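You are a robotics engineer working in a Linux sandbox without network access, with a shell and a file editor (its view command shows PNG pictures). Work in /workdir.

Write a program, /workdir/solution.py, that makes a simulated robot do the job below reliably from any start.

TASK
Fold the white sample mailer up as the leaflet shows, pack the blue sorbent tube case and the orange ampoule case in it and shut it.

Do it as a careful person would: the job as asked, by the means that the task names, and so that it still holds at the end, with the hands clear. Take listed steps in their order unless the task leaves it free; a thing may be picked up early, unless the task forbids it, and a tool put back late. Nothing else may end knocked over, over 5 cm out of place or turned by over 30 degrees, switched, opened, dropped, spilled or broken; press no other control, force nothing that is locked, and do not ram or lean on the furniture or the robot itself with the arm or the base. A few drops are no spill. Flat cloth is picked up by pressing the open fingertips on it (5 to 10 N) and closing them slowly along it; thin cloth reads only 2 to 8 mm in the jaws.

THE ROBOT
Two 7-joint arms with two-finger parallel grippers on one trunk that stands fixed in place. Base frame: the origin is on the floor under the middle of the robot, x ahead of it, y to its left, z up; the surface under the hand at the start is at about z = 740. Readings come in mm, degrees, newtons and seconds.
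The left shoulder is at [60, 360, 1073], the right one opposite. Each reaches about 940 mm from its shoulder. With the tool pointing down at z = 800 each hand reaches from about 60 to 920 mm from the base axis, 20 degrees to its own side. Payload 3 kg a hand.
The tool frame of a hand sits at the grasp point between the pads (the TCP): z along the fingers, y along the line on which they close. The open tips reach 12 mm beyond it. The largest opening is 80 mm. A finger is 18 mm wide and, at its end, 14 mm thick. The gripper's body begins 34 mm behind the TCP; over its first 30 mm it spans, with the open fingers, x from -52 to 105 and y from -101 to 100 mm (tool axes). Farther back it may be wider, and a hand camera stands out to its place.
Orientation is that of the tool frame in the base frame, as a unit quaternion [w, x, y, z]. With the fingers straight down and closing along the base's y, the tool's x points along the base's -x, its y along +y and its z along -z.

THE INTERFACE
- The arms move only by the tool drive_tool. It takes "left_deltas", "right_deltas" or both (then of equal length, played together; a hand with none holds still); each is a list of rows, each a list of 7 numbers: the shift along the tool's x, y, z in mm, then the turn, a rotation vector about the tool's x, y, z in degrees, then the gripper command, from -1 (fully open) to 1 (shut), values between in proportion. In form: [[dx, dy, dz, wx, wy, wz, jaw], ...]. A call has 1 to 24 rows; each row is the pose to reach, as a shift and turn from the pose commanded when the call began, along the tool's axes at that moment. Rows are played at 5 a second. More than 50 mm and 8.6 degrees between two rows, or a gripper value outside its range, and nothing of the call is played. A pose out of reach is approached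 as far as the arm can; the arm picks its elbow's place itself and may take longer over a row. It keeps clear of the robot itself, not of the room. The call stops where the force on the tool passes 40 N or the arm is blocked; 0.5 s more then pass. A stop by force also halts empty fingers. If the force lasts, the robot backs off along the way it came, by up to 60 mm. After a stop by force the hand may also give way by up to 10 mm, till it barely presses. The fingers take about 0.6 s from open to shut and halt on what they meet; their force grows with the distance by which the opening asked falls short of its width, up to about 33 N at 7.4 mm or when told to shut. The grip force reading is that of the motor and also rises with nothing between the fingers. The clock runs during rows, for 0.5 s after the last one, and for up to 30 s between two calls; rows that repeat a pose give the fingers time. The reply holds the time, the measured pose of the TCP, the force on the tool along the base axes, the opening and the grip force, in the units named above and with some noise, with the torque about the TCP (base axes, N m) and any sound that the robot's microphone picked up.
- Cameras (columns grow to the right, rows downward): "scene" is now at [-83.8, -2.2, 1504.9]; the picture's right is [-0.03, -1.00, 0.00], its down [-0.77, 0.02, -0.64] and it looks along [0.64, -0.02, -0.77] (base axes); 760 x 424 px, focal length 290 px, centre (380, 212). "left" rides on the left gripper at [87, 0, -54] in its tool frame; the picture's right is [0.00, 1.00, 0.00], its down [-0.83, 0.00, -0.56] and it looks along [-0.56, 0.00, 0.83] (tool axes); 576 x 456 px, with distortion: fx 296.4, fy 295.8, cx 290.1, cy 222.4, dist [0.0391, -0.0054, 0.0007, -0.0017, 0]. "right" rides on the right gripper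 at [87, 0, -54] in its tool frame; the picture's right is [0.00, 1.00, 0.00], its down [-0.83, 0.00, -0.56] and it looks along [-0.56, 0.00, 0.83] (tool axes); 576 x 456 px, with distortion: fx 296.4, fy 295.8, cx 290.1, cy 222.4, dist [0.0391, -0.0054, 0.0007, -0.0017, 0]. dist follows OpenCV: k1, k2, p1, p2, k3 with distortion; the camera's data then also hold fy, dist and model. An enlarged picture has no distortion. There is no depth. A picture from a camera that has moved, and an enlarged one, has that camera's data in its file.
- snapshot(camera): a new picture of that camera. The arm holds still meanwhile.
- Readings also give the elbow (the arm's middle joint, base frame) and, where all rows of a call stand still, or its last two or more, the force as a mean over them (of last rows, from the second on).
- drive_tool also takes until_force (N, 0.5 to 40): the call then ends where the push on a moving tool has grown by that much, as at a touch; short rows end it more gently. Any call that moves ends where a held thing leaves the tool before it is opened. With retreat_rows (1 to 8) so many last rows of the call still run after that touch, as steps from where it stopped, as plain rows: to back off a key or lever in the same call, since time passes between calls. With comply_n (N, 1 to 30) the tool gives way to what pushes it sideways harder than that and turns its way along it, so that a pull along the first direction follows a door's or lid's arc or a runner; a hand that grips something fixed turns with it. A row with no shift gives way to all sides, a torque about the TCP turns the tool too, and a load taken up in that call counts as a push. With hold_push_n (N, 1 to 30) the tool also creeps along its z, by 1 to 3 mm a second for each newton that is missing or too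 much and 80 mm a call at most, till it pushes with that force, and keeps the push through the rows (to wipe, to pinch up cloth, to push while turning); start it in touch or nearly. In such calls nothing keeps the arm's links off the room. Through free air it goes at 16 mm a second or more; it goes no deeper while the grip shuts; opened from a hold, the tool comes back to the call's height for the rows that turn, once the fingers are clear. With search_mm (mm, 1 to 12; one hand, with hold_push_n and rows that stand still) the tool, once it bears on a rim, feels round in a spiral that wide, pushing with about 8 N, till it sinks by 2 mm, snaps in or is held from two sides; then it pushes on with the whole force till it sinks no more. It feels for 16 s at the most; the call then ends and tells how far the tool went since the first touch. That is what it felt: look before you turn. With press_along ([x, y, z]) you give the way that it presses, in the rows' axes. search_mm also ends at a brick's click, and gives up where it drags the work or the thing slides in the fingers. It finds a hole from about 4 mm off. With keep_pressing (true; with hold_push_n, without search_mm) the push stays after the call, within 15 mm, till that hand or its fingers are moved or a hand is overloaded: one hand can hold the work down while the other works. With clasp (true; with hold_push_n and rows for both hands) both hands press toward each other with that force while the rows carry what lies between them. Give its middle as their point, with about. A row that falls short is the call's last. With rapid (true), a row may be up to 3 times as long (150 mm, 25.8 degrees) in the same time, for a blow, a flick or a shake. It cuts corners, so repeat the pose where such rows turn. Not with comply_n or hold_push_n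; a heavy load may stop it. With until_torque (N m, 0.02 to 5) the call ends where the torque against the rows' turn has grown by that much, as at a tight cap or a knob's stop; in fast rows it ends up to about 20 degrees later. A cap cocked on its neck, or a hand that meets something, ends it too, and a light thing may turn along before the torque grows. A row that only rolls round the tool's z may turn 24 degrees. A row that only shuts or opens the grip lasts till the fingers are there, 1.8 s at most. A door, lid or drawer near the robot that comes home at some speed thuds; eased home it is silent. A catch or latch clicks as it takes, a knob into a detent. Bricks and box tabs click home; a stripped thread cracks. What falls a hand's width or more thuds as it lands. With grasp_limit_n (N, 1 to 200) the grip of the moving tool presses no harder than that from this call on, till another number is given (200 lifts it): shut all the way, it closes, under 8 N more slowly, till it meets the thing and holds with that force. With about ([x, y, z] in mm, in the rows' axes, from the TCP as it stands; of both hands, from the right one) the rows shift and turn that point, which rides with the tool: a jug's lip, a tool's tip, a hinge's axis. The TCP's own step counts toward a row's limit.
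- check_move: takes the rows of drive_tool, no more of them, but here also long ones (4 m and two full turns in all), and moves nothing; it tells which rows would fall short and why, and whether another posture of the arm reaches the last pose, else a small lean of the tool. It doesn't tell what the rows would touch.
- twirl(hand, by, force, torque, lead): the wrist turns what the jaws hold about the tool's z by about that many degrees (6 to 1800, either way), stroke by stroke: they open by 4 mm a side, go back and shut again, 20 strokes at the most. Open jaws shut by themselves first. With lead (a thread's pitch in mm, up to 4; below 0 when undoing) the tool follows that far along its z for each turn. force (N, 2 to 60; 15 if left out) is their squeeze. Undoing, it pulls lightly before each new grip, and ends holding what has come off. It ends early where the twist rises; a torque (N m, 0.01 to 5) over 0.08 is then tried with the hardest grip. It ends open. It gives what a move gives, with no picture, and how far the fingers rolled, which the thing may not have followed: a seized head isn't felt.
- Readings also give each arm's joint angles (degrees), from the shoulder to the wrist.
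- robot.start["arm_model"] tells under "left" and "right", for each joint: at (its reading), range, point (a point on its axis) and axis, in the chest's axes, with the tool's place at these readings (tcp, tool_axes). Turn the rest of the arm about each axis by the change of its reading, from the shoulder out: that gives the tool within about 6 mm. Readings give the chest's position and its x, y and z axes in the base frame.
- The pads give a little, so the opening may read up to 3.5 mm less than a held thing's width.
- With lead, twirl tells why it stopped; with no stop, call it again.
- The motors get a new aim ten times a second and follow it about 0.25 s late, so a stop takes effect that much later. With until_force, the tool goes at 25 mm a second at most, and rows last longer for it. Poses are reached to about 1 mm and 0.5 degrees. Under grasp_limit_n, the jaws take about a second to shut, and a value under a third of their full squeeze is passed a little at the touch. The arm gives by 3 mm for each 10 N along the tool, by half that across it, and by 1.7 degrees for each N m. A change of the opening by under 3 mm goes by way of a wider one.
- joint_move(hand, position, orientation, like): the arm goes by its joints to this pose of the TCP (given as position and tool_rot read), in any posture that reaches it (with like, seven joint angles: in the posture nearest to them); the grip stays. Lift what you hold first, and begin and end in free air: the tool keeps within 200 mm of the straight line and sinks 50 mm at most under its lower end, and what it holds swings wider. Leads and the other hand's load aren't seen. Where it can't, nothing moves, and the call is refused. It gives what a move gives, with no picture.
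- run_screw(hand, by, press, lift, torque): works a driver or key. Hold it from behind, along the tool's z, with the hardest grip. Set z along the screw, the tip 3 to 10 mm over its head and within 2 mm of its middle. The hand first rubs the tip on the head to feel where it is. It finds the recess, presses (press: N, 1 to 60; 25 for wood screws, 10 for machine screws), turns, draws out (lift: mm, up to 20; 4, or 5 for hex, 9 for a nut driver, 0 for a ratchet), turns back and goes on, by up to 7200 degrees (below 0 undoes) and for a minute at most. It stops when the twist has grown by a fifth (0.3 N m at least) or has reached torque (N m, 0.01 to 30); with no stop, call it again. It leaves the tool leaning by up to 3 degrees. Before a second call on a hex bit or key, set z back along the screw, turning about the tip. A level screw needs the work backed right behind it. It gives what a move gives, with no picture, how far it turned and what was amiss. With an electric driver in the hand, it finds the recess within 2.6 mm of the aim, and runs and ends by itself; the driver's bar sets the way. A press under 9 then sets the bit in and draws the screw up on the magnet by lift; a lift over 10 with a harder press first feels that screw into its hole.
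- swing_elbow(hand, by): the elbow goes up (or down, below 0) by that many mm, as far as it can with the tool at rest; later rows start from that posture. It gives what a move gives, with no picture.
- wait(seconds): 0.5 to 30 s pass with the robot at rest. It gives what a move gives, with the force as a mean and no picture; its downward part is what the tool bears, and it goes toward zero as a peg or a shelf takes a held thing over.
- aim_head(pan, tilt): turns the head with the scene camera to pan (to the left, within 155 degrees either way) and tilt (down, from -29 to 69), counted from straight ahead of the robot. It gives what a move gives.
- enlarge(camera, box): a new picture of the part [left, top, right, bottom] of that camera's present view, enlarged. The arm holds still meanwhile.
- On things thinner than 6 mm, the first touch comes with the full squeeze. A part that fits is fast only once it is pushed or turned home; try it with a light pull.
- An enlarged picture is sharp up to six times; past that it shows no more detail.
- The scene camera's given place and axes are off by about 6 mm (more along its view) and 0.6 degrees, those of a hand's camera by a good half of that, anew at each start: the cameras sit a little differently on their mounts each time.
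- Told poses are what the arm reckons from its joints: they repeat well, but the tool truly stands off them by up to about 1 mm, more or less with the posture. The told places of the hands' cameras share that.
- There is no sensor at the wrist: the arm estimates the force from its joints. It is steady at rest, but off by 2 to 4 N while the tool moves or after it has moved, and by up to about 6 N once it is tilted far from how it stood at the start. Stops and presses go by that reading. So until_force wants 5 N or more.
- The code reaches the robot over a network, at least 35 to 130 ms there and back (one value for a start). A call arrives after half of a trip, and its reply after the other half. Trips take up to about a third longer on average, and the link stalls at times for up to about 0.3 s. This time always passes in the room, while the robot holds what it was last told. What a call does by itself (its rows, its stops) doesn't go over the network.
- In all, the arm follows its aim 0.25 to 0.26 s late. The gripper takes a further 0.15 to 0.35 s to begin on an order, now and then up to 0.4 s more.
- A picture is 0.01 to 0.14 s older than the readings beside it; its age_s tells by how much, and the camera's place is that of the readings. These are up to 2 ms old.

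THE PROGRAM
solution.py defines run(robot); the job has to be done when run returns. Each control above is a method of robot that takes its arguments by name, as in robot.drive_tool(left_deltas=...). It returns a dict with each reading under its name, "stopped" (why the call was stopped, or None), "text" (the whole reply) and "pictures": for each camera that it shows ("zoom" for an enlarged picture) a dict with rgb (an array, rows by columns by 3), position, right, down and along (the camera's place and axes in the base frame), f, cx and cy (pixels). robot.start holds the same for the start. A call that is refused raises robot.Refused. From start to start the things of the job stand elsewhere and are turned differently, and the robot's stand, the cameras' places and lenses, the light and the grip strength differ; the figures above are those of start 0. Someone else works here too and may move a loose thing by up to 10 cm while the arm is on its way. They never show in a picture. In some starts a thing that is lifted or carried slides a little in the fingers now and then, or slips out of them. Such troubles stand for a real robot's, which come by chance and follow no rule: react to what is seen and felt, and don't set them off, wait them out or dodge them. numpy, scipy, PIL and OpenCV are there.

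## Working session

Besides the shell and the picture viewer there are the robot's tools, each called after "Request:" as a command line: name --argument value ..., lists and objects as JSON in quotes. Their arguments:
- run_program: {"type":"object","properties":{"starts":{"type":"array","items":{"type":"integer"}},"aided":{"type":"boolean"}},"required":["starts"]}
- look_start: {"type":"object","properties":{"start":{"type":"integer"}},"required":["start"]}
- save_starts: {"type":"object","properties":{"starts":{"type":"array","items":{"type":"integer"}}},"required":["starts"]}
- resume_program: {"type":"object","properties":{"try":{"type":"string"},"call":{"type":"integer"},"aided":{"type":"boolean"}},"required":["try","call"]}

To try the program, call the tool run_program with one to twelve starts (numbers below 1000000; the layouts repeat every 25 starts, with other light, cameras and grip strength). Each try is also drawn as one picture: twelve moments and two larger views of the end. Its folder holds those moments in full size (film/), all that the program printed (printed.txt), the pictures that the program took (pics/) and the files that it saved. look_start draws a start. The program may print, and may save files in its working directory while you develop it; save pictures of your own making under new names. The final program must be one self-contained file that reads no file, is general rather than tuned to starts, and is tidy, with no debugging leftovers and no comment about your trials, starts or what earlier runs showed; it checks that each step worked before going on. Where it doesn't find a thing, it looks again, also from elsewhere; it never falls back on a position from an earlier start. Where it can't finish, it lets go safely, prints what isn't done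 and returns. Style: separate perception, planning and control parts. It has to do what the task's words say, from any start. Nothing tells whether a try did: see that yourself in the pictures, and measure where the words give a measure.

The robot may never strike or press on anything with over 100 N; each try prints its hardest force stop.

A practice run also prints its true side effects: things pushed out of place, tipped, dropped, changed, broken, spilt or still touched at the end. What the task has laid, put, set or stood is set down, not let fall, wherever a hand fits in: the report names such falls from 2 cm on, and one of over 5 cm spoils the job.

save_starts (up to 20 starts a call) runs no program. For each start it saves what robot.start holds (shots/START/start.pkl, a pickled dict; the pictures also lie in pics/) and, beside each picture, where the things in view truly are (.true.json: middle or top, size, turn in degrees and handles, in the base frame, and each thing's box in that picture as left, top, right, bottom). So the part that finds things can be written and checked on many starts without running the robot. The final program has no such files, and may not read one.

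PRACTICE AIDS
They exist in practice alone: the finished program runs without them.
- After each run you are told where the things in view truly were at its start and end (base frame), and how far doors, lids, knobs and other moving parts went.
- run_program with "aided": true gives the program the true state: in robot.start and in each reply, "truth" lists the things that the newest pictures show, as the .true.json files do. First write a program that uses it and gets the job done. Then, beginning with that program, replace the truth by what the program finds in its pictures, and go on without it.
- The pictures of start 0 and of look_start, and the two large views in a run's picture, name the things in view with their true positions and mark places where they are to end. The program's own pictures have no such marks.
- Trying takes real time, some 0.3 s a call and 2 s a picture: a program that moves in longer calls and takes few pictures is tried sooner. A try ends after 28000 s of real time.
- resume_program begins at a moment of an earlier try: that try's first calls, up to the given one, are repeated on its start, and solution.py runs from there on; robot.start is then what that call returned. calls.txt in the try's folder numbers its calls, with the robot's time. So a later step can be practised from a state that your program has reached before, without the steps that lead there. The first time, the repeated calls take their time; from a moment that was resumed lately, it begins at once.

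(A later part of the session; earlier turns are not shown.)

```bash
cd /workdir && cat src/c_hands.py src/d_moves.py
```

```text
# ---------------------------------------------------------------- control: the arms

REST = {'left': Pose((430, 330, 1040), DOWN, 80), 'right': Pose((430, -480, 1040), DOWN, 80)}
ELBOW_UP = [0, -25, 0, 150, 0, 55, 0]


def between(start, end, step, swing):
    """Rows on the straight way from one pose to another."""
    spin = Rotation.from_matrix(start.R.T @ end.R).as_rotvec()
    count = int(max(1, np.ceil(np.linalg.norm(end.p - start.p) / step),
                    np.ceil(np.degrees(np.linalg.norm(spin)) / swing)))
    return [Pose(start.p + (end.p - start.p) * k / count,
                 start.R @ Rotation.from_rotvec(spin * k / count).as_matrix(), end.gap)
            for k in range(1, count + 1)]


def wrist_angles(hand, pose):
    """Heading, lean and roll, with the heading counted within the range of the wrist."""
    heading, lean, roll = Rotation.from_matrix(pose.R @ DOWN).as_euler('ZYX', degrees=True)
    reach = pose.p - HAND_LENGTH * pose.R[:, 2] - SHOULDER[hand]
    middle = 180.0 + np.degrees(np.arctan2(reach[1], reach[0])) + 45.0 * SIDE[hand]
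    return vec(wrap(heading + 180.0, middle), -lean, -roll)


def route(hand, start, goal, height):
    """Up to `height`, across and down to `goal`, turning the way that the wrist allows."""
    high, over = start.raised_to(height), goal.raised_to(height)
    first, last = wrist_angles(hand, high), wrist_angles(hand, over)
    knots = [(high.p, first), (over.p, last)]
    if np.linalg.norm(over.p - high.p) > 200:
        knots[1:1] = [(high.p + (over.p - high.p) * part, (first + (last - first) * spin) * X)
                      for part, spin in ((0.2, 0.1), (0.8, 0.9))]
    across = []
    for (p0, a0), (p1, a1) in zip(knots, knots[1:]):
        count = int(max(1, np.ceil(np.linalg.norm(p1 - p0) / 45.0), np.ceil(np.linalg.norm(a1 - a0) / 7.5)))
        across += [Pose(p0 + (p1 - p0) * k / count, attitude(*(a0 + (a1 - a0) * k / count)), goal.gap)
                   for k in range(1, count + 1)]
    return [high, *across, goal]


class Hands:
    """Drives the arms through lists of poses and keeps track of what was commanded."""

    def __init__(self, robot):
        self.robot, self.reply, self.clicks = robot, robot.start, 0
        self.at = {hand: self.measured(hand) for hand in HANDS}

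    def measured(self, hand):
        w, x, y, z = self.reply[hand + '_tool_rot']
        return Pose(self.reply[hand + '_position'], Rotation.from_quat([x, y, z, w]).as_matrix(),
                    min(80.0, self.reply[hand + '_finger_gap']))

    def lag(self, hand):
        """How far something holds the hand back from where it was sent."""
        return self.at[hand].p - self.measured(hand).p

    def _note(self, reply):
        self.reply = reply
        self.clicks += sum(line.count('click') for line in reply['text'].splitlines() if 'heard' in line)

    def _trust_reading(self, hand):
        self.at[hand] = self.measured(hand).opened(self.at[hand].gap)

    def _play(self, hand, rows, **options):
        """One call of drive_tool; returns why it ended early, if it did."""
        start = self.at[hand]
        deltas = [[float(value) for value in (*(start.R.T @ (row.p - start.p)),
                                              *Rotation.from_matrix(start.R.T @ row.R).as_rotvec(degrees=True),
                                              np.clip(1.0 - row.gap / 40.0, -1.0, 1.0))] for row in rows]
        self._note(self.robot.drive_tool(**{hand + '_deltas': deltas}, **options))
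        self.at[hand] = rows[-1]
        why = self.reply['stopped'] or ''.join(re.findall('out of reach.*', self.reply['text']))
        for each in HANDS:
            if why and (each == hand or 'passed its limit' in why):
                self._trust_reading(each)
        return why

    def _rows(self, hand, poses, step, swing):
        return [row for start, end in zip([self.at[hand], *poses], poses) for row in between(start, end, step, swing)]

    def move(self, hand, *poses, step=45.0, swing=8.0, carrying=False, **options):
        """Goes on after a row that falls a little short, and after card that was not being carried leaves the fingers."""
        rows = self._rows(hand, poses, step, swing)
        while rows:
            part, rows = rows[:24], rows[24:]
            why = self._play(hand, part, **options)
            if why:
                short = re.search(r'short by ([\d.]+) mm and ([\d.]+) degrees', why)
                slight = short and float(short[1]) < 10 and float(short[2]) < 6
                if not (slight or ('held thing left' in why and not carrying)):
                    raise (OutOfReach if short else Trouble)(f'the {hand} arm was stopped ({why[:90]})')
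                rows = self._rows(hand, part[int(re.search(r'row (\d+)', why)[1]):] + rows, 49.0, 8.5)

    def lower(self, hand, pose):
        """A descent that should touch nothing."""
        self.move(hand, pose, step=15, until_force=14)

    def press(self, hand, pose):
        self.move(hand, pose, step=2)

    def lift(self, hand, height):
        self.move(hand, self.at[hand].shifted(Z * height), step=min(15, height / 3))

    def grip(self, hand, gap):
        self.move(hand, *[self.at[hand].opened(gap)] * 4)

    def holds(self, hand, least, most):
        return least < self.measured(hand).gap < most

    def expect(self, hand, least, most, what):
        if not self.holds(hand, least, most):
            raise Trouble(f'{what} is not in the fingers')

    def expect_click(self, before):
        if self.clicks == before:
            raise Trouble('the tabs did not click home')

    def wait(self, seconds):
        self._note(self.robot.wait(seconds=seconds))

    def travel(self, hand, goal, height, carrying=False):
        """Ends in free air, where a lag shows that the command has been lost track of."""
        self.move(hand, *route(hand, self.at[hand], goal, height), carrying=carrying)
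        if np.linalg.norm(self.lag(hand)) > 2.0:
            self.wait(0.5)
        if np.linalg.norm(self.lag(hand)) > 2.0:
            self._trust_reading(hand)
            self.move(hand, goal, carrying=carrying)

    def _highest_first(self):
        return sorted(HANDS, key=lambda hand: -self.at[hand].p[2])

    def _go_home(self, hand):
        if np.linalg.norm(self.at[hand].p - REST[hand].p) > 5:
            self.travel(hand, REST[hand], 1010)

    def _unwind(self, hand):
        """Brings the arm, by its joints, to its usual posture at rest."""
        with suppress(self.robot.Refused):
            self._note(self.robot.joint_move(hand=hand, position=REST[hand].p.tolist(), orientation=[0, 0, 1, 0],
                                             like=ELBOW_UP))
            self.at[hand] = REST[hand].opened(self.at[hand].gap)
        self.travel(hand, REST[hand], 1010)

    def rest(self):
        for hand in self._highest_first():
            try:
                self._go_home(hand)
                _, _, elbow, _, forearm, _, _ = np.abs(self.reply[hand + '_joint angles'])
                if elbow < 12 and forearm < 90:
                    continue
            except OutOfReach:
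                if self.at[hand].p[2] < 860:
                    raise
            self._unwind(hand)

    def withdraw(self):
        """Lets go of the card and takes both hands away, each on the first way that is free."""
        for hand in self._highest_first():
            if self.at[hand].p[2] < 1000:
                with suppress(Trouble):
                    self.grip(hand, max(30.0, self.at[hand].gap))
                    self.move(hand, self.at[hand].backed(30), step=8)
        for _ in range(3):
            for hand in self._highest_first():
                with suppress(Trouble):
                    self._go_home(hand)
        self.rest()


# ---------------------------------------------------------------- control: holding and shifting the mailer

FRONT, BACK = 88.0, 87.0


class SlotGrip:
    """Two fingertips spread in the floor's slots, to slide the flat blank."""

    def __init__(self, hand, side, way):
        self.hand, self.side, self.way = hand, side, way

    def pose(self, box, height=0.0, gap=54.0):
        return box.pose((self.side * 86.75 + self.way * 0.3, 0, height), attitude(90 - 90 * self.way, -40), gap,
                        (-TIP, 0, 12))

    def take(self, hands, box, look):
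        hands.travel(self.hand, self.pose(box, 60, 43), 900)
        look()
        hands.lower(self.hand, self.pose(box, 12, 43))
        hands.press(self.hand, self.pose(box, -2, 43))
        hands.grip(self.hand, 54)

    def shift(self, hands, frames):
        hands.move(self.hand, *[self.pose(frame) for frame in frames])

    def release(self, hands):
        hands.grip(self.hand, 43)
        hands.lift(self.hand, 12)


class WallGrip:
    """Fingers shut on a standing wall."""

    def take(self, hands, box, look):
        hands.travel(self.hand, self.pose(box, 60).opened(38), 990)
        look()
        hands.lower(self.hand, self.pose(box).opened(38))
        hands.grip(self.hand, 0)
        hands.expect(self.hand, *self.thickness, 'the wall')

    def hold(self, hands, box, look):
        self.take(hands, box, look)
        hands.move(self.hand, self.pose(box, -2))
        look()

    def shift(self, hands, frames):
        hands.move(self.hand, *[self.pose(frame, 1) for frame in frames], self.pose(frames[-1]), carrying=True)

    def release(self, hands):
        hands.move(self.hand, hands.at[self.hand].shifted(Z * 1.5))
        hands.grip(self.hand, 30)
        hands.lift(self.hand, 60)


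class FrontGrip(WallGrip):
    thickness = (1.0, 6.0)

    def __init__(self, hand, u=60.0, lean=27.0):
        self.hand, self.u, self.lean = hand, u, lean

    def pose(self, box, height=0.0):
        point = (SIDE[self.hand] * self.u, -54 - 33 * cosd(FRONT), CARD / 2 + 33 * sind(FRONT) + height)
        return box.pose(point, turn(X, 90 - FRONT) @ sided(self.hand, 0, self.lean), 0)


class FlankGrip(WallGrip):
    hand, thickness = 'left', (6.0, 12.0)

    def pose(self, box, height=0.0):
        return box.pose((-89.8, -32, 42 + height), attitude(270, 25), 0)


def shift_mailer(hands, box, look, grip, goal):
    grip.take(hands, box, look)
    count = int(max(abs(wrap(goal.yaw - box.yaw)) / 4, np.linalg.norm(goal.o - box.o) / 10)) + 1
    grip.shift(hands, [box.toward(goal, k / count) for k in range(count + 1)])
    grip.release(hands)


# ---------------------------------------------------------------- control: front and back wall

def press_pose(box, u, v, height, heading, lean, gap=80.0):
    """Open fingers on a flat panel."""
    return box.pose((u, v, height), attitude(heading, lean), gap, (TIP, 0, 12))


def press_floor(hands, hand, box, look, way, lean):
    """Holds the blank down, leaning toward the back (way = 1) or the front (-1)."""
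    def at(height):
        return press_pose(box, 0, way * 10, height, way * 90, lean)
    hands.travel(hand, at(60), 900)
    look()
    hands.lower(hand, at(12))
    hands.press(hand, at(-6.5))
    look()


def edge_pose(box, length, u, angle, inset, thick, depth, lean, roll=0.0, twist=0.0):
    """A fingertip at the free edge of a flap that hinges at v = -54 and is raised by `angle`."""
    reach, under = length - inset, CARD / 2 - thick
    point = (u, -54 - reach * cosd(angle) - under * sind(angle), CARD / 2 + reach * sind(angle) - under * cosd(angle))
    pose = box.pose(point, attitude(-90, lean, roll) @ turn(Z, twist), 40, (-TIP, -u, 12 - depth))
    return Pose(pose.p, pose.R @ turn(Z, 180), 40) if length > 100 else pose


def walk_under(hands, hand, box, length):
    """One finger feels for the edge and rubs it up; the other steps under it and leans in."""
    push = 3.0 if length < 100 else 2.2

    def at(u, rise, depth, lean, roll, twist):
        return edge_pose(box, length, u, rise * 58.5 / length, push, min(rise / 7, 2), depth, lean, roll, twist)
    start = edge_pose(box, length, 34, 0, -8, 0, 0, 0, 0, -3)
    hands.travel(hand, start.shifted(Z * 12), 900)
    hands.move(hand, start, step=4)
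    for _ in range(5):
        hands.move(hand, at(34, 0, 0, 0, 0, -3), step=2)
        missing = 2.6 - hands.lag(hand) @ box.R[:, 1]
        if not abs(missing) > 0.4:
            break
        box = box.moved(v=missing)
    else:
        raise Trouble('the edge of the flap was not felt')
    hands.move(hand, *[at(34, rise, 0, 0, 0.85 * rise, -3) for rise in (1, 3, 5, 7)])
    hands.move(hand, at(34, 7, 0, 0, 6, -1.5), at(34, 7, 0, 0, 6, 0))
    hands.move(hand, at(-34, 7, 7.1, 0, 6, 1.5), at(-34, 7, 7.1, 0, 6, 3))
    hands.move(hand, *[at(-34, rise, 7.1, lean, roll, twist)
                       for rise, lean, roll, twist in ((8, 3, 3, 3), (10, 8, 0, 3), (13, 14, 0, 1.5), (16, 20, 0, 0))],
               swing=2)
    return box


def raise_front(hands, box, look):
    def under(*angles):
        return [edge_pose(box, 58.5, -34, angle, 2, 2, 7.1, 20) for angle in angles]

    def behind(*angles):
        return [edge_pose(box, 58.5, 0, angle, 8, 0, 0, 20) for angle in angles]
    press_floor(hands, 'right', box, look, 1, 20)
    box = walk_under(hands, 'left', box, 58.5)
    hands.move('left', *under(*range(20, 61, 5)), *behind(*range(70, 106, 5), 90, 75),
               edge_pose(box, 58.5, 0, 45, -8, 0, 8, 20))
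    hands.lift('right', 15)
    hands.move('right', press_pose(box, 0, 95, 12, 90, 15))
    hands.press('right', press_pose(box, 0, 95, -4, 90, 15))
    hands.move('left', *under(50, 60), *behind(*range(70, 146, 5)))
    hands.wait(8)
    hands.move('left', *behind(*range(135, 74, -10)), behind(70)[0].shifted(box.R @ vec(0, -15, 30)))
    hands.lift('right', 15)


def lid_push_pose(box, angle, reach=198.0):
    """The fingertips behind the back wall and lid, which are raised together by `angle`."""
    point = (0, 54 + reach * cosd(angle) + CARD / 2 * sind(angle), CARD / 2 * (1 - cosd(angle)) + reach * sind(angle))
    return box.pose(point, attitude(-90, -np.clip(105 - angle, 28, 58)), 40, (TIP, 0, 12))


def raise_back(hands, box, look):
    def push(angles, reach=lambda angle: 198.0):
        return [lid_push_pose(box, angle, reach(angle)) for angle in angles]
    press_floor(hands, 'left', box, look, -1, 15)
    behind = walk_under(hands, 'right', box.moved(yaw=180), 215.5)
    box = behind.moved(yaw=-180)
    hands.move('right', *[edge_pose(behind, 215.5, -34, angle, 1, 1, 7.1, lean)
                          for angle, lean in zip(np.linspace(4.7, 10, 16), np.linspace(22.4, 58, 16))])
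    hands.move('right', edge_pose(behind, 215.5, -34, 10, 1, 1, 22, 58), step=4)
    hands.move('right', *push(range(11, 36, 3), lambda angle: np.interp(angle, (10, 35), (195, 198))))
    hands.move('right', *push(range(39, 80, 4)), *push(range(71, 22, -8)))
    hands.lift('left', 15)
    hands.travel('left', press_pose(box, 178, 0, 12, 0, 20, 60), 880)
    hands.press('left', press_pose(box, 178, 0, -6, 0, 20, 60))
    hands.move('right', *push(range(29, 112, 4)))
    hands.move('right', *push(range(114, 131, 4)),
               *[lid_push_pose(box, 130 + (198 - reach) / 20, reach) for reach in range(190, 69, -10)])
    hands.move('right', *push(range(138, 153, 2), lambda angle: 70.0))
    hands.wait(20)
    hands.move('right', *push(range(150, 104, -5), lambda angle: 70 + (152 - angle) * 2.7), *push(range(100, 74, -5)))
    hands.lift('left', 15)


# ---------------------------------------------------------------- control: ears and side walls

def touch_pose(box, point, normal, R, gap=0.0, finger=0):
    """The foremost corner of the shut tips, or of one finger, at `point` of a panel with this normal."""
    half, into = vec(TIP, 7.0 if finger else 14.0, 0), -normal @ R
    spot = half * np.tanh(3 * into)
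    spot += into * (np.abs(into) @ half - into @ spot) + vec(0, finger * (gap / 2 + 7), 12)
    return box.pose(point + normal * CARD / 2, R, gap, spot)


def stand_off(hands, hand, box):
    """Up out of the box and out to the side, where the hand can turn clear of the lid."""
    here = hands.at[hand]
    u, v, height = box.local(here.p)
    hands.move(hand, *[Pose(box.world(point), here.R, here.gap)
                       for point in ((u, min(v, 0), max(height, 100)), (SIDE[hand] * 200, -20, 140))])


def held(work, hand):
    """The step in which `hand` does some work while the other holds the front wall."""
    def step(hands, box, look):
        grip = FrontGrip(other(hand))
        grip.hold(hands, box, look)
        work(hands, hand, box)
        stand_off(hands, hand, box)
        grip.release(hands)
    return step


def ear_pose(box, hand, wall, stand, angle, R, height, gap=0.0, reach=35.0):
    """The tips on the outside of an ear of the front (wall = -1) or back (1) wall."""
    side, tilt = SIDE[hand], turn(X, wall * (stand - 90))
    point = vec(side * 90, wall * 54, CARD / 2) + tilt @ vec(side * reach * cosd(angle), -wall * reach * sind(angle), height)
    return touch_pose(box, point, tilt @ vec(side * sind(angle), wall * cosd(angle), 0), R, gap, side if gap else 0)


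def fold_front_ear(hands, hand, box):
    def arc(angles):
        return [ear_pose(box, hand, -1, FRONT, angle, sided(hand, 270, 0, -15), 30) for angle in angles]
    hands.travel(hand, arc([-25])[0], 900)
    hands.move(hand, *arc(range(-10, 151, 10)))
    hands.wait(8)
    hands.move(hand, *arc(range(135, 74, -15)), arc([75])[0].shifted(Z * 50))


def fold_back_ear(hands, hand, box):
    """A first stroke from the side brings the ear out from under the wing, a second from above creases it."""
    def beside(angles):
        return [ear_pose(box, hand, 1, 88, a, sided(hand, 180, -54, np.interp(a, (-20, 40), (-10, 0))), 33,
                         np.interp(a, (-10, 50), (80, 32)), np.interp(a, (-45, -10), (42, 35))) for a in angles]

    def above(angles):
        return [ear_pose(box, hand, 1, 85, a, sided(hand, np.interp(a, (80, 120), (268, 260)),
                                                    np.interp(a, (30, 100), (32, 18)),
                                                    np.interp(a, (80, 150), (-8, -1))), 36) for a in angles]
    out, forward = box.R @ vec(SIDE[hand], 0, 0), box.R @ vec(0, -50, 50)
    first = beside([-45])[0]
    hands.travel(hand, first.shifted(45 * out + 10 * Z), 880)
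    hands.move(hand, first, step=15)
    hands.move(hand, *beside(range(-30, 91, 10)), *beside(range(75, 29, -15)))
    hands.move(hand, hands.at[hand].shifted(60 * out + 10 * Z))
    stand_off(hands, hand, box)
    first = above([28])[0]
    hands.travel(hand, Pose(hands.at[hand].p, box.R @ sided(hand, 268), 0), 880)
    hands.move(hand, first.shifted(60 * out + forward))
    hands.move(hand, first.shifted(forward), first.shifted(Z * 35), first, step=15)
    hands.move(hand, *above(range(40, 151, 10)))
    hands.wait(8)
    hands.move(hand, *above(range(135, 74, -15)), above([75])[0].shifted(box.R @ vec(0, -25, 45)))


def feel_ear(hands, hand, box, wall):
    """Makes sure, by a pinch, that an ear stands folded in."""
    pose = box.pose((SIDE[hand] * 90, wall * 22, 36), sided(hand, 270, 25 if wall > 0 else 0), 50)
    hands.move(hand, pose.backed(45))
    hands.lower(hand, pose)
    hands.grip(hand, 0)
    hands.expect(hand, 1.0, 5.0, 'the ear')
    hands.grip(hand, 30)
    hands.move(hand, hands.at[hand].backed(45))


def fold_ears(hands, hand, box):
    fold_front_ear(hands, hand, box)
    feel_ear(hands, hand, box, -1)
    stand_off(hands, hand, box)
    fold_back_ear(hands, hand, box)
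    feel_ear(hands, hand, box, 1)


def true_back_wall(hands, hand, box):
    """Presses the back ear down, which pulls the back wall upright."""
    def on_ear(stand, above=0.0):
        point = vec(SIDE[hand] * 91, 54, CARD / 2) + turn(X, stand - 90) @ vec(0, -38, 47.5 + above)
        return box.pose(point, sided(hand, 270, 20), 0, (0, 0, 12))
    clear = on_ear(90, 12).shifted(box.R @ vec(0, -20, 40))
    hands.travel(hand, clear.shifted(box.R @ vec(SIDE[hand] * 80, -20, 0)), 880)
    hands.move(hand, clear, on_ear(82, 25), on_ear(82, 4), step=15)
    hands.move(hand, *[on_ear(stand) for stand in (84, 87, 90, 92, 92)])
    hands.move(hand, on_ear(90, 4), on_ear(90, 12), clear, step=10)
    stand_off(hands, hand, box)


def raise_side(hands, hand, box):
    """The holding hand tips the box, so that the other can get under the side flap and stand it up."""
    def under(angle, R):
        point = vec(side * (93.2 + 105 * cosd(angle)), 0, CARD / 2 + 105 * sind(angle))
        return touch_pose(box, point, vec(side * sind(angle), 0, -cosd(angle)), R)
    side, holder, beside = SIDE[hand], other(hand), sided(hand, 180, -48)
    level = hands.at[holder]
    tipped = (level.shifted(Z * 2).swung(box.world((0, 54, 0)), box.R[:, 0], -4)
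              .swung(box.world((-side * 219, 0, 0)), box.R[:, 1], -side * 8))
    hands.travel(hand, box.pose((side * 245, 0, 40), beside, 0), 900)
    hands.move(holder, tipped, step=10, swing=3)
    hands.move(hand, box.pose((side * 225, 0, 29), beside, 0), box.pose((side * 202, 0, 27), beside, 0), step=15)
    hands.move(holder, level, step=10, swing=3)
    hands.move(hand, *[under(angle, beside) for angle in range(20, 63, 6)],
               *[under(62, beside @ turn(Z, -side * spin)) for spin in range(6, 91, 7)])
    hands.move(hand, *[under(angle, sided(hand, 270, 0, np.interp(angle, (62, 90), (-48, -35))))
                       for angle in range(66, 91, 6)])


def roll_side_in(hands, hand, box):
    """Rolls the inner wall over the ears, squeezes it home and presses its tabs into the slots."""
    def over(angle, gap, reach):
        normal = vec(side * cosd(angle), 0, sind(angle))
        point = vec(side * (89.8 - reach * sind(angle)), 0, 58 + reach * cosd(angle)) + 3.45 * normal
        return touch_pose(box, point, normal, sided(hand, 270, 0, np.interp(angle, (0, 90), (-35, -15))), gap, side)

    def astride(gap, height, outer=None, roll=0.0):
        """Centred on the finished wall, or with the outer pad at u = `outer`."""
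        return box.pose((side * (90.0 if outer is None else outer - gap / 2), 0, height), sided(hand, 270, 0, roll), gap)
    side = SIDE[hand]
    hands.move(hand, *[over(angle, 0, 45 - angle / 18) for angle in range(10, 51, 10)])
    hands.move(hand, *[over(50, gap, 42) for gap in (10, 20, 30, 40, 44, 44)])
    hands.move(hand, *[over(angle, 44, 40) for angle in range(60, 91, 10)])
    hands.move(hand, astride(44, 40, 98, -10), astride(44, 22, 96.5), step=5, swing=3)
    hands.move(hand, *[astride(gap, 19, 95.5) for gap in (36, 28, 20, 20)])
    clicks = hands.clicks
    for squeeze in (7, 0, 5, 8, 0, 3):
        hands.move(hand, *[astride(gap, 19) for gap in (14, 14, squeeze, squeeze, squeeze)])
        hands.move(hand, *[astride(squeeze, height) for height in (16, 13, 10, 8, 8)])
        hands.move(hand, *[astride(14, height) for height in (8, 8, 8, 12, 16, 12, 8, 8)])
        if hands.clicks > clicks:
            break
    hands.move(hand, *[astride(30, height) for height in (16, 12, 8, 8, 14, 22)])
    hands.lift(hand, 60)
    hands.expect_click(clicks)


def fold_side(hands, hand, box):
    true_back_wall(hands, hand, box)
    raise_side(hands, hand, box)
    roll_side_in(hands, hand, box)


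# ---------------------------------------------------------------- control: the lid

LID = 104.7


def fold_wing(hands, hand, box):
    side, tilt = SIDE[hand], turn(X, BACK - 90)
    R, out = tilt @ sided(hand, 0, 70), box.R @ vec(side, 0, 0)

    def behind(angle):
        point = vec(side * 82.3, 54, CARD / 2) + tilt @ vec(side * 36 * cosd(angle), -36 * sind(angle), 112)
        return touch_pose(box, point, tilt @ vec(side * sind(angle), cosd(angle), 0), R, 60, side)

    def astride(gap):
        return box.pose(vec(side * 58, 54, CARD / 2) + tilt @ vec(0, -CARD / 2, 112), R, gap)
    hands.travel(hand, behind(-25).shifted(50 * out), 900)
    hands.move(hand, behind(-25), *[behind(angle) for angle in range(-10, 131, 10)], step=20)
    hands.move(hand, astride(50), astride(30))
    hands.grip(hand, 4)
    hands.expect(hand, 4.8, 9.0, 'the wing')
    hands.wait(1)
    hands.grip(hand, 60)
    hands.move(hand, hands.at[hand].shifted(100 * out), step=15)


def lid_point(slope, reach, above=0.0):
    """A point on the lid, which stands at `slope` (0 lies open behind the box, 180 is shut)."""
    return vec(0, 54 + 59 * cosd(BACK) + reach * cosd(slope) + above * sind(slope),
               CARD / 2 + 59 * sind(BACK) + reach * sind(slope) - above * cosd(slope))


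def fold_tuck(hands, hand, box):
    """Holds the tuck flap upright and swings the lid back under it, which creases the flap and opens the box."""
    def at(slope, bend, gap=0.0):
        point = lid_point(slope, LID) + vec(35, 43 * cosd(slope + bend), 43 * sind(slope + bend))
        return box.pose(point, turn(X, slope + bend - 90) @ sided(hand, 0, 5), gap)
    hands.travel(hand, at(BACK, 0, 70).shifted(Z * 40), 1020)
    hands.lower(hand, at(BACK, 0, 70))
    hands.grip(hand, 0)
    hands.expect(hand, 1.0, 5.0, 'the tuck flap')
    hands.move(hand, *[at(slope, BACK - slope) for slope in range(82, -23, -4)])
    hands.wait(15)
    hands.move(hand, *[at(slope, bend) for slope, bend in zip(np.linspace(-22, 20, 10), np.linspace(108, 68, 10))])
    hands.grip(hand, 40)
    hands.lift(hand, 60)


def flank_held(work):
    """The step in which the right hand does some work while the left holds its side wall."""
    def step(hands, box, look):
        grip = FlankGrip()
        grip.hold(hands, box, look)
        work(hands, 'right', box)
        grip.release(hands)
    return step


def shut_lid(hands, box, look):
    def hooked(slope, reach=85.0, u=62.0, lean=None, front=None):
        """The rear fingertip on the back of the lid; the other finger wide open, or at v = `front`."""
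        point = lid_point(slope, reach, CARD / 2) + vec(u, 0, 0)
        lean = np.interp(slope, (40, 96, 100), (85, 10, 0)) if lean is None else lean
        gap = 80.0 if front is None else point[1] - front
        return box.pose(point, turn(X, min(slope - 90, 0)) @ attitude(0, lean), gap, (0, -gap / 2, 12))

    def on(slope, reach, front=None):
        return hooked(slope, reach, 15, 0, front)

    def on_flank(depth):
        pose = box.pose((-94.6, 0, 61.9), sided('left', 0, 40), 64, (1, 0, 12))
        return pose.shifted(box.R @ vec(sind(20), 0, -cosd(20)) * depth)
    hands.travel('left', on_flank(-40), 900)
    look()
    hands.lower('left', on_flank(-10))
    hands.press('left', on_flank(7))
    look()
    hands.travel('right', hooked(90, u=140, lean=40), 930)
    hands.move('right', *[hooked(slope, u=125, lean=np.interp(slope, (40, 90), (85, 40))) for slope in range(84, 11, -6)])
    hands.move('right', hooked(12), step=15)
    hands.move('right', *[hooked(slope) for slope in range(16, 97, 4)])
    hands.move('right', *[hooked(slope, np.interp(slope, (96, 120, 140, 148), (85, 80, 70, 66)),
                                 np.interp(slope, (100, 132), (62, 15))) for slope in range(100, 149, 4)])
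    hands.move('right', *[on(148, reach, front) for reach, front in zip(np.linspace(66, 55, 9), np.linspace(-80, -39, 9))],
               *[on(148, 55, -39)] * 2)
    hands.move('right', *[on(slope, 55, np.interp(slope, (148, 155, 164), (-39, -42, -46))) for slope in range(150, 165, 2)])
    hands.move('right', *[on(164, 55, front) for front in (-56, -66, -76, -76)], *[on(slope, 55) for slope in range(166, 177, 2)])
    hands.lift('right', 20)
    hands.move('right', on(165, 88), *[on(slope, 90) for slope in (169, 173, 176, 179, 182, 182)], step=10)
    hands.wait(15)
    hands.lift('right', 30)
    hands.move('left', on_flank(-40), step=8)


# ---------------------------------------------------------------- control: the cases

def slide_case(hands, pose, way):
    """Slides a case by the shut fingertips on its top."""
    hands.travel('left', pose.shifted(Z * 30), 880)
    hands.lower('left', pose.shifted(Z * 5))
    hands.press('left', pose.shifted(Z * -3))
    hands.move('left', pose.shifted(way - Z * 3), step=4)
    hands.lift('left', 30)


def pick_up(hands, pose, width):
    hands.move('left', pose.shifted(Z * 25), step=15)
    hands.lower('left', pose)
    hands.grip('left', 0)
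    hands.expect('left', width - 6, width + 4, 'the case')
    hands.lift('left', 30)


def set_down(hands, pose, width):
    """A case that has slid in the fingers may touch down a little early."""
    try:
        hands.lower('left', pose.opened(0))
    except Trouble:
        if hands.at['left'].p[2] > pose.p[2] + 15:
            raise
    hands.grip('left', width + 8)
    hands.lift('left', 70)


def stow(hands, box, look, colour='blue', roll=0.0):
    """Carries a case over the side wall and lays it in the box, rolled so that the hand clears the lid."""
    def at(u, rise):
        return box.pose((u, 4, max(18 - 0.7 * roll, level(colour) + 10) + rise), attitude(180, 0, roll), 0)
    roll, width = min(roll, -7.0), CASES[colour][1]
    hands.travel('left', at(-200, 25), 800, carrying=True)
    hands.move('left', at(-170, 60), at(0, 60), step=25, carrying=True)
    look()
    hands.expect('left', width - 6, width + 4, 'the case')
    set_down(hands, at(0, 0), width)
```

```bash
cd /workdir && cat src/e_plan.py src/f_steps.py src/g_job.py src/h_run.py src/x_dev.py src/x_lib.py src/x_res.py
```

```text
# ---------------------------------------------------------------- planning

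ORIGIN = Frame(0, 0, 0)
TRAY_HEIGHT = 23.0
SHIFT_COST = 1.5


class Rehearsal(Hands):
    """Notes the poses that a step goes through, and moves nothing."""

    def __init__(self):
        self.at, self.poses, self.clicks = dict(REST), {hand: [] for hand in HANDS}, 0

    def move(self, hand, *poses, **pace):
        self.poses[hand] += poses
        self.at[hand] = poses[-1]

    def travel(self, hand, goal, height, carrying=False):
        self.move(hand, goal.raised_to(height), goal)

    def lag(self, hand):
        return np.full(3, np.nan)

    def expect(self, hand, least, most, what):
        pass

    def expect_click(self, before):
        pass

    def wait(self, seconds):
        pass


def excess(amount, scale):
    """A cost that is nothing within a limit, 1 at `scale` beyond it, and steep from there."""
    return (np.maximum(amount, 0.0) / scale) ** 3


def strain(hand, poses, places):
    """How near an arm comes to its full stretch or its wrist's stop, for each place of the poses' frame."""
    rows = np.array([np.r_[pose.p - HAND_LENGTH * pose.R[:, 2], pose.R.T.ravel()] for pose in poses])
    rows = rows[np.unique(np.rint(rows / ([25] * 3 + [0.3] * 9)), axis=0, return_index=True)[1]]
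    wrist, x, y, z = rows.reshape(-1, 4, 3).transpose(1, 0, 2)
    shoulder = (complex(*SHOULDER[hand][:2]) - places[..., 0] - 1j * places[..., 1]) * np.exp(-1j * np.radians(places[..., 2]))
    wrist = wrist - np.stack([shoulder.real, shoulder.imag, np.full(shoulder.shape, SHOULDER[hand][2])], -1)[..., None, :]
    forearm = unit(unit(wrist * (1, 1, 0)) - 0.6 * Z)
    across = forearm - z * np.sum(forearm * z, -1, keepdims=True)
    span = np.linalg.norm(wrist - 88.0 * unit(across), axis=-1)
    twist = wrap(SIDE[hand] * np.degrees(np.arctan2(np.sum(across * y, -1), -np.sum(across * x, -1))) + 45.0)
    twist *= np.linalg.norm(across, axis=-1) > 0.5
    return excess(span.max(-1) - 680.0, 14.0) + excess(np.abs(twist).max(-1) - 130.0, 15.0)


def plan_grasp(case, width):
    """The left hand's pose on a case, and its roll: far out, the hand tips toward its shoulder as the reach needs."""
    away = case.o - SHOULDER['left']
    heading = wrap(2 * case.yaw, 2 * np.degrees(np.arctan2(away[1], away[0])) + 210.0) / 2
    options = []
    for lean, roll in lattice(range(-10, 11, 5), range(-15, 1)):
        height = max(5.5, 1.5 + (width / 2 + 14) * sind(-roll) + TIP * sind(abs(lean)))
        pose = Frame(*case.o[:2], 0, case.o[2]).pose((0, 0, height), attitude(heading, lean, roll), width + 20)
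        stretched = max(strain('left', [pose], np.zeros((1, 3)))[0] - 12.0, 0.0)
        options.append((10 * stretched + abs(lean) - 3 * roll, pose, roll))
    return min(options, key=lambda option: option[0])[1:]


def crowded(cases):
    """Whether a finger beside one case would come down on the other."""
    for colour, neighbour in permutations(cases, 2):
        beside = CASES[colour][1] / 2 + np.arange(5, 32, 2)
        fingers = cases[neighbour].local(cases[colour].world(lattice([-13, 0, 13], np.r_[beside, -beside], [0])))
        if (np.abs(fingers[:, :2]) < np.array(CASES[neighbour]) / 2).all(1).any():
            return True
    return False


def plan_parting(cases, bench):
    """The pose on the case that has more of the tray behind it, and its way from the other."""
    options = []
    for case, neighbour in permutations(cases.values(), 2):
        apart = case.local(neighbour.o)[1]
        goal, behind = (case.moved(v=-np.sign(apart) * way) for way in (np.clip(83 - abs(apart), 12, 40), 50))
        grasp, roll = min((plan_grasp(place, 0.0) for place in (case, goal)), key=lambda plan: plan[1])
        pose = ORIGIN.pose(case.o - ORIGIN.o + Z * (CASE_HEIGHT + 14 * sind(-roll)), grasp.R, 0)
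        options.append((bench.room('tray', behind.o[None], np.zeros(3)), pose, goal.o - case.o))
    return min(options, key=lambda option: option[0])[1:]


def thinned(points, spacing=12.0):
    return points[np.unique(np.rint(points[:, :2] / spacing), axis=0, return_index=True)[1]]


class Demand:
    """The room that the mailer and the hands at work on it need, in the mailer's frame."""

    def __init__(self, shape, poses=None, spare=0.0, from_cases=0.0):
        self.spare, self.from_cases = spare, from_cases
        self.poses = {hand: rows for hand, rows in (poses or {}).items() if rows}
        card = np.vstack([shape.rim[::3], *shape.corners.values()])
        hands = [pose.points() - ORIGIN.o for rows in self.poses.values() for pose in rows]
        points = np.vstack([card, *hands])
        self.flat, self.low = thinned(card[card[:, 2] < 2 * CARD], 30.0), thinned(points[points[:, 2] < TRAY_HEIGHT])
        self.high = points[cv2.convexHull(np.float32(points[:, :2]), returnPoints=False).ravel()]
        self.high = np.vstack([self.high, (self.high + np.roll(self.high, 1, 0)) / 2])
        self.borne = thinned(np.vstack([shape.corners['floor'], points[points[:, 2] < -3.0]]))

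    def cost(self, bench, places):
        return (excess(25.0 + self.spare - bench.room('tray', self.low, places), 14.0)
                + excess(self.from_cases - bench.room('case', self.low, places), 14.0)
                + excess(40.0 - bench.room('tall', self.high, places), 20.0)
                + excess(20.0 - bench.room('edge', self.borne, places), 14.0)
                + excess(-20.0 - bench.room('edge', self.flat, places), 70.0)
                + sum(strain(hand, poses, places) for hand, poses in self.poses.items()))


class Planner:
    """Chooses where on the table each step is done, and how the mailer gets there."""

    def __init__(self, steps, bench):
        self.steps, self.bench, self.demands, self.costs = steps, bench, [], None
        for step in steps:
            rehearsal = Rehearsal()
            step.act(rehearsal, ORIGIN, lambda: None)
            self.demands.append(Demand(step.before, rehearsal.poses, from_cases=125.0 if step.case else 0.0))
        self.places = lattice(np.arange(500, 781, 20), np.arange(-360, 21, 20), np.arange(-230, -49, 10))

    def cost(self, index, places):
        off = places - self.steps[index].station
        off[:, 2] = wrap(off[:, 2])
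        cost = np.sum((off / (120.0, 160.0, 25.0)) ** 2, 1)
        near = cost < 8.0
        cost[near] += self.demands[index].cost(self.bench, places[near])
        return np.where(near, cost, 1e3)

    def station(self, index, box):
        """The best place for a step, with the later ones in mind, and how much worse the present place is."""
        if self.costs is None:
            self.costs = [self.cost(k, self.places) for k in range(len(self.steps))]
        ahead = np.zeros(len(self.places) + 1)
        for k in range(len(self.steps) - 1, index - 1, -1):
            total = np.r_[self.costs[k], self.cost(k, box.place()[None])] + ahead
            ahead = np.minimum(total, total.min() + self.steps[k].shift_cost)
        best = total[:-1].argmin()
        return Frame(*self.places[best]), total[-1] - total[best]

    def first_leg(self, step, box, goal):
        """The grip and the end of a straight shift: to the goal, or to a place from which the way is better."""
        start, end, demand = box.place(), goal.place(), Demand(step.before, spare=8.0)
        end[2] = wrap(end[2], start[2])
        sideways = np.arange(-120, 121, 30)
        stops = np.vstack([start + (end - start) * part + lattice(sideways, sideways, [-15, 0, 15]) for part in (0.1, 0.5, 0.9)])

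        def legs(a, b):
            way = a[..., None, :] + (b - a)[..., None, :] * np.linspace(0, 1, 12)[:, None]
            strains = np.array([strain(grip.hand, [grip.pose(ORIGIN), grip.pose(ORIGIN, 150)], way).max(-1)
                                for grip in step.grips])
            length = np.linalg.norm((b - a) * (1, 1, 3), axis=-1)
            return demand.cost(self.bench, way[..., 1:, :]).max(-1) + strains.min(0) + length / 300.0, strains.argmin(0)
        (direct, grip), (first, grips), (second, _) = legs(start, end), legs(start, stops), legs(stops, end)
        best = np.argmin(first + second)
        if direct <= first[best] + second[best] + 1.0:
            return step.grips[grip], Frame(*end)
        return step.grips[grips[best]], Frame(*stops[best])


# ---------------------------------------------------------------- the job

class Step:
    """A piece of the work: its moves, the creases it leaves bent, and the place that suits the arms best."""

    def __init__(self, name, act, result, station, grips, shift_cost=SHIFT_COST, case=None):
        self.name, self.act, self.result, self.grips, self.shift_cost = name, act, result, grips, shift_cost
        self.station, self.case, self.before, self.after = vec(*station), case, None, None


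def list_steps():
    sideways, facing, nearer = (620, -160, -197), (600, -200, -90), (590, -130, -90)
    slots = [SlotGrip(hand, side, way) for hand in HANDS[::-1] for side in (-1, 1) for way in (-1, 1)]
    front, flank = [FrontGrip(hand, -30.0, 0.0) for hand in HANDS], [FlankGrip()]
    steps = [Step('front wall', raise_front, {'front': 83}, sideways, slots),
             Step('back wall', raise_back, {'back': 81}, sideways, front, 5.0)]
    for hand in HANDS:
        steps += [Step(f'{hand} ears', held(fold_ears, hand), {f'{hand} front ear': 88, f'{hand} back ear': 88}, facing, front)]
    for hand in HANDS[::-1]:
        walls = {'front': FRONT, 'back': 85, **{f'{hand} {part}': 90 for part in ('outer', 'top', 'inner')}}
        steps += [Step(f'{hand} side wall', held(fold_side, hand), walls, facing, front)]
    steps += [Step('left wing', held(fold_wing, 'left'), {'left wing': 99}, facing, flank),
              Step('right wing', flank_held(fold_wing), {'right wing': 99}, facing, flank),
              Step('tuck flap', flank_held(fold_tuck), {'lid': -64, 'tuck': 65}, facing, flank),
              *[Step(f'{colour} case', stow, {}, nearer, flank, case=colour) for colour in CASES],
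              Step('lid', shut_lid, {'back': 87, 'lid': 94, 'tuck': 85}, nearer, flank, 10.0)]
    shape = Shape()
    for step in steps:
        step.before, step.after = shape, shape.bent(step.result)
        shape = step.after
    return steps


class Job:
    """Goes through the steps: places the mailer for each, does it, checks it and tries again if need be."""

    def __init__(self, hands, eyes):
        self.hands, self.eyes = hands, eyes
        self.steps, self.bench = list_steps(), Bench()
        self.planner = Planner(self.steps, self.bench)
        self.done, self.box, self.cases = 0, None, None

    @property
    def step(self):
        return self.steps[self.done]

    def glance(self):
        self.eyes.glance(self.step.before, self.box)

    def survey(self):
        """Finds the mailer, the cases that are still to be packed and the free room on the table."""
        self.box = self.eyes.mailer(self.step.before, self.box)
        view = self.eyes.overview()
        if self.cases is None or self.step.case:
            loose = [step.case for step in self.steps[self.done:] if step.case]
            if self.step.case and self.eyes.packed(self.step.case, self.box):
                loose.remove(self.step.case)
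            self.cases = {colour: self.eyes.case(colour, view) for colour in loose}
        self.bench.update(view, self.step.before, self.box, self.cases.values())
        self.planner.costs = None

    def place_mailer(self):
        for _ in range(6):
            self.survey()
            goal, worse = self.planner.station(self.done, self.box)
            if worse <= self.step.shift_cost:
                return
            grip, end = self.planner.first_leg(self.step, self.box, goal)
            shift_mailer(self.hands, self.box, self.glance, grip, end)
            self.box = end
            self.hands.rest()
        self.survey()

    def fold(self):
        step = self.step
        step.act(self.hands, self.box, self.glance)
        self.hands.rest()
        self.box = self.eyes.mailer(step.after, self.box)
        view = self.eyes.close_up(self.box, step.before, step.after)
        if view.change(step.before, step.after, self.box, self.bench.free_spots()) < 0.6:
            raise Trouble('the fold is not seen')
        if step.act is shut_lid and not self.eyes.shut(step.after, self.box):
            raise Trouble('the lid is not seen shut with its flap inside')

    def part_cases(self):
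        for _ in range(3):
            if crowded(self.cases):
                slide_case(self.hands, *plan_parting(self.cases, self.bench))
                self.hands.rest()
                self.survey()

    def hover(self, colour):
        """Goes over a case, and after it if it has moved; returns its place as both cameras see it."""
        case = self.cases[colour]
        for _ in range(3):
            self.hands.travel('left', plan_grasp(case, CASES[colour][1])[0].shifted(Z * 70).opened(80), 880)
            seen = self.eyes.case_below(colour) or case
            if np.linalg.norm(seen.o - case.o) < 18 and abs(wrap(2 * (seen.yaw - case.yaw))) < 8:
                self.cases[colour] = Frame(*(case.o + seen.o)[:2] / 2, seen.yaw, TRAY)
                return self.cases[colour]
            case = seen
        raise Trouble('the case does not keep its place')

    def pack(self, colour):
        self.part_cases()
        width = CASES[colour][1]
        pose, roll = plan_grasp(self.hover(colour), width)
        try:
            pick_up(self.hands, pose, width)
            stow(self.hands, self.box, self.glance, colour, roll)
        except Trouble:
            if self.hands.at['left'].gap == 0 and self.hands.holds('left', width - 6, width + 4):
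                self.hands.travel('left', pose.shifted(Z * 20).opened(0), 835, carrying=True)
                set_down(self.hands, pose, width)
            raise
        self.hands.rest()
        if not self.eyes.packed(colour, self.box):
            raise Trouble('the case is not seen in the box')

    def attempt(self):
        """One go at the present step; tells whether it worked."""
        try:
            self.place_mailer()
            if not self.step.case:
                self.fold()
            elif self.step.case in self.cases:
                self.pack(self.step.case)
            return True
        except Trouble as trouble:
            print(f'{self.step.name}: {trouble}')
            self.hands.withdraw()
            return False

    def run(self):
        self.hands.rest()
        self.box = self.eyes.find_blank()
        while self.done < len(self.steps):
            if not any(self.attempt() for _ in range(4)):
                raise Trouble(f'the {self.step.name} failed four times')
            self.done += 1


def run(robot):
    hands = Hands(robot)
    job = Job(hands, Eyes(robot, hands))
    try:
        job.run()
        print('The mailer is folded, packed and shut.')
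    except (Trouble, robot.Refused) as trouble:
        with suppress(Trouble, robot.Refused):
            hands.withdraw()
        print(f'Stopped: {trouble}. Not done: ' + ', '.join(step.name for step in job.steps[job.done:]))
def run(robot):
    R=Spy(robot); H=Hands(R); t=time.time()
    try: J=DevJob(H,DevEyes(R,H)); J.run()
    except Trouble as e: print('TROUBLE',e)
    finally: pickle.dump(dict(log=R.log,shots=R.shots),open('log.pkl','wb')); open('notes.txt','w').write('\n'.join(R.lines)+'\n')
    print('real',round(time.time()-t))
import pickle,time
np.set_printoptions(precision=1, suppress=True, linewidth=200)
SH={'front wall':'front','back wall':'back','lid':'lid','tuck flap':'tuck'}
for _h in HANDS: SH.update({f'{_h} {a}':f'{_h} {b}' for a,b in(('front ear','front ear'),('back ear','back ear'),('outer wall','outer'),('wall top','top'),('inner wall','inner'),('lid wing','wing'))})
short=lambda n:n[0].upper() if ' ' not in n else ''.join(w[0] for w in n.split())
def truth_frame(T,box):
    m=T.get('white sample mailer'); yaws=[m['yaw']] if m else []; P=[(0,0,*m['centre'][:2])] if m else []; y0=yaws[0] if m else box.yaw
    for k,a,p in(('front wall',180,(0,-54)),('back wall',0,(0,54)),('right outer wall',90,(93.2,0)),('left outer wall',-90,(-93.2,0)),('right wall top',90,(152.3,0)),('left wall top',-90,(-152.3,0)),('right inner wall',90,(159.2,0)),('left inner wall',-90,(-159.2,0)),('lid',0,(0,113)),('tuck flap',0,(0,217.7))):
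        if k in T:
            yaws.append(wrap(np.degrees(np.arctan2(T[k]['axis'][1],T[k]['axis'][0]))+a,y0))
            if T[k]['pivot'][2]<744: P.append((*p,*T[k]['pivot'][:2]))
    if not P: return None
    P=np.array(P); f=lambda x:np.r_[(Frame(*x).world(np.c_[P[:,:2],P[:,0]*0])[:,:2]-P[:,2:]).ravel(),3*(x[2]-np.mean(yaws))]
    return Frame(*least_squares(f,[*P[0,2:],y0]).x)
class Spy:
    def __init__(s,robot): s.r=robot; s.start=robot.start; s.n=0; s.log=[]; s.Refused=robot.Refused; s.t=0; s.T={}; s.known={}; s.tag=''; s.fmax=0; s.shots=[]; s.lines=[]; SPY[:]=[s]
    def say(s,t,loud=False):
        s.lines.append(f'[{s.n}] {t}')
        if loud: print(s.lines[-1])
    def __getattr__(s,name):
        def call(**kw):
            r=getattr(s.r,name)(**kw); s.n+=1; s.t=r.get('t',s.t)
            if name in('drive_tool','wait','joint_move'):
                s.log.append({k:v for k,v in r.items() if k not in('truth','pictures')}|{'n':s.n,'tag':s.tag})
                s.fmax=max(s.fmax,*[np.linalg.norm(r[h+'_force']) for h in HANDS])
                for l in r['text'].split('\n'):
                    if l and not l.startswith(('t:','left_','right_','chest','head','left joints allow','right joints allow','stops so')): s.say('> '+l[:110],False)
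            if name in('enlarge','snapshot'):
                s.T={t['name'].replace('white sample mailer ',''):t for t in (r.get('truth') or [])}
                s.known.update({v:s.T[k]['now'] for k,v in SH.items() if k in s.T})
                s.shots.append(dict(n=s.n,tag=s.tag,camera=kw['camera'],truth=s.T,known=dict(s.known),reply=s.log[-1] if s.log else None,pic={k:v for k,v in list(r['pictures'].values())[0].items() if k!='rgb'}))
            return r
        return call
class DevEyes(Eyes):
    def log(s,kind,shape,box,found):
        R=s.robot; T=truth_frame(R.T,found) if R.T else None
        R.shots[-1].update(angles=shape.angles,guess=box.place(),found=found.place(),true=(T or found).place(),offset=s.cameras['scene'].offset.copy())
        m=np.r_[box.local(found.o)[:2],wrap(found.yaw-box.yaw)]; e=np.r_[T.local(found.o)[:2],wrap(found.yaw-T.yaw)] if T else np.zeros(3)
        R.say(f"{kind} moved {m} err {e} agree {np.round(LAST[1:],2).tolist()}",s.cameras['scene'].offset.any() and np.abs(e*(1,1,2)).max()>3.5)
        return found
    def mailer(s,shape,box): return s.log('mailer',shape,box,super().mailer(shape,box))
    def glance(s,shape,box):
        try: super().glance(shape,box)
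        finally: LAST[1:]=0,0; s.log('glance',shape,box,box)
    def calibrate(s,box):
        try: return s.log('cal',Shape(),box,super().calibrate(box))
        except Trouble as e: s.robot.say(f'cal: {e}',True); raise
    def cs(s,kind,colour,f):
        t=[v for k,v in s.robot.T.items() if k.startswith(colour)]
        if f is None: s.robot.say(f'{kind} {colour} none',True)
        elif t: T=Frame(*t[0]['centre'][:2],t[0]['yaw']); s.robot.say(f'{kind} {colour} {f.place()} err {T.local(f.o)[:2]} {wrap(2*(f.yaw-T.yaw))/2:.1f}')
        return f
    def case(s,colour,view): return s.cs('case',colour,super().case(colour,view))
    def case_below(s,colour): return s.cs('below',colour,super().case_below(colour))
LAST=[0,0,0]; _mm=match_mailer; _sm=shift_mailer; _ch=View.change; SPY=[]
def match_mailer(*a): LAST[:]=_mm(*a); SPY[0].say(f'match {a[3]} {np.round(LAST[1:],2).tolist()}') if LAST[2]>0.06 or LAST[1]<0.2 else 0; return tuple(LAST)
def shift_mailer(h,box,look,grip,end): SPY[0].say(f'shift {grip.hand} {box.place().round()} {end.place().round()}'); return _sm(h,box,look,grip,end)
def _change(s,*a):
    c=_ch(s,*a); SPY[0].say(f'change {c:.2f}',c<0.7); return 1.0 if SHADOW else c
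View.change=_change; SHADOW=False
class DevJob(Job):
    def attempt(s):
        R=s.eyes.robot; R.tag=s.step.name; ok=super().attempt(); K=R.known; seen=[SH.get(t) for t in R.T]; step=s.step
        good=all(abs(K.get(k,0)-v)<16 for k,v in step.result.items() if k in seen)
        R.say(f't={R.t:.0f} {step.name} {"ok" if ok else "no"} {"" if good else "BAD"} F{R.fmax:.0f} '+' '.join(f'{short(k)}={v:.0f}' for k,v in K.items() if k in seen and(abs(v-step.before.angles.get(k,0))>2 or k in step.result)),(ok and not good) or step.name=='lid'); R.fmax=0
        return ok
def resume(robot,done,box,offset,cams):
    R=Spy(robot); H=Hands(R); E=DevEyes(R,H); J=DevJob(H,E); J.done=done; J.box=Frame(*box)
    for h in HANDS: H.at[h]=REST[h]
    E.cameras={name:Camera() for name in('scene',*HANDS)}; E.cameras['scene'].offset=np.array(offset); E.cameras['scene'].card,E.cameras['scene'].table=np.array(cams)
    E.whole=Picture(R.snapshot(camera='scene')['pictures']['scene'],E.cameras['scene'])
    try:
        while J.done<len(J.steps):
            if not any(J.attempt() for _ in range(3)): raise Trouble('failed')
            J.done+=1
    except Trouble as e: print('TROUBLE',e)
    finally: pickle.dump(dict(log=R.log,shots=R.shots),open('log.pkl','wb')); open('notes.txt','w').write('\n'.join(R.lines)+'\n')
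```

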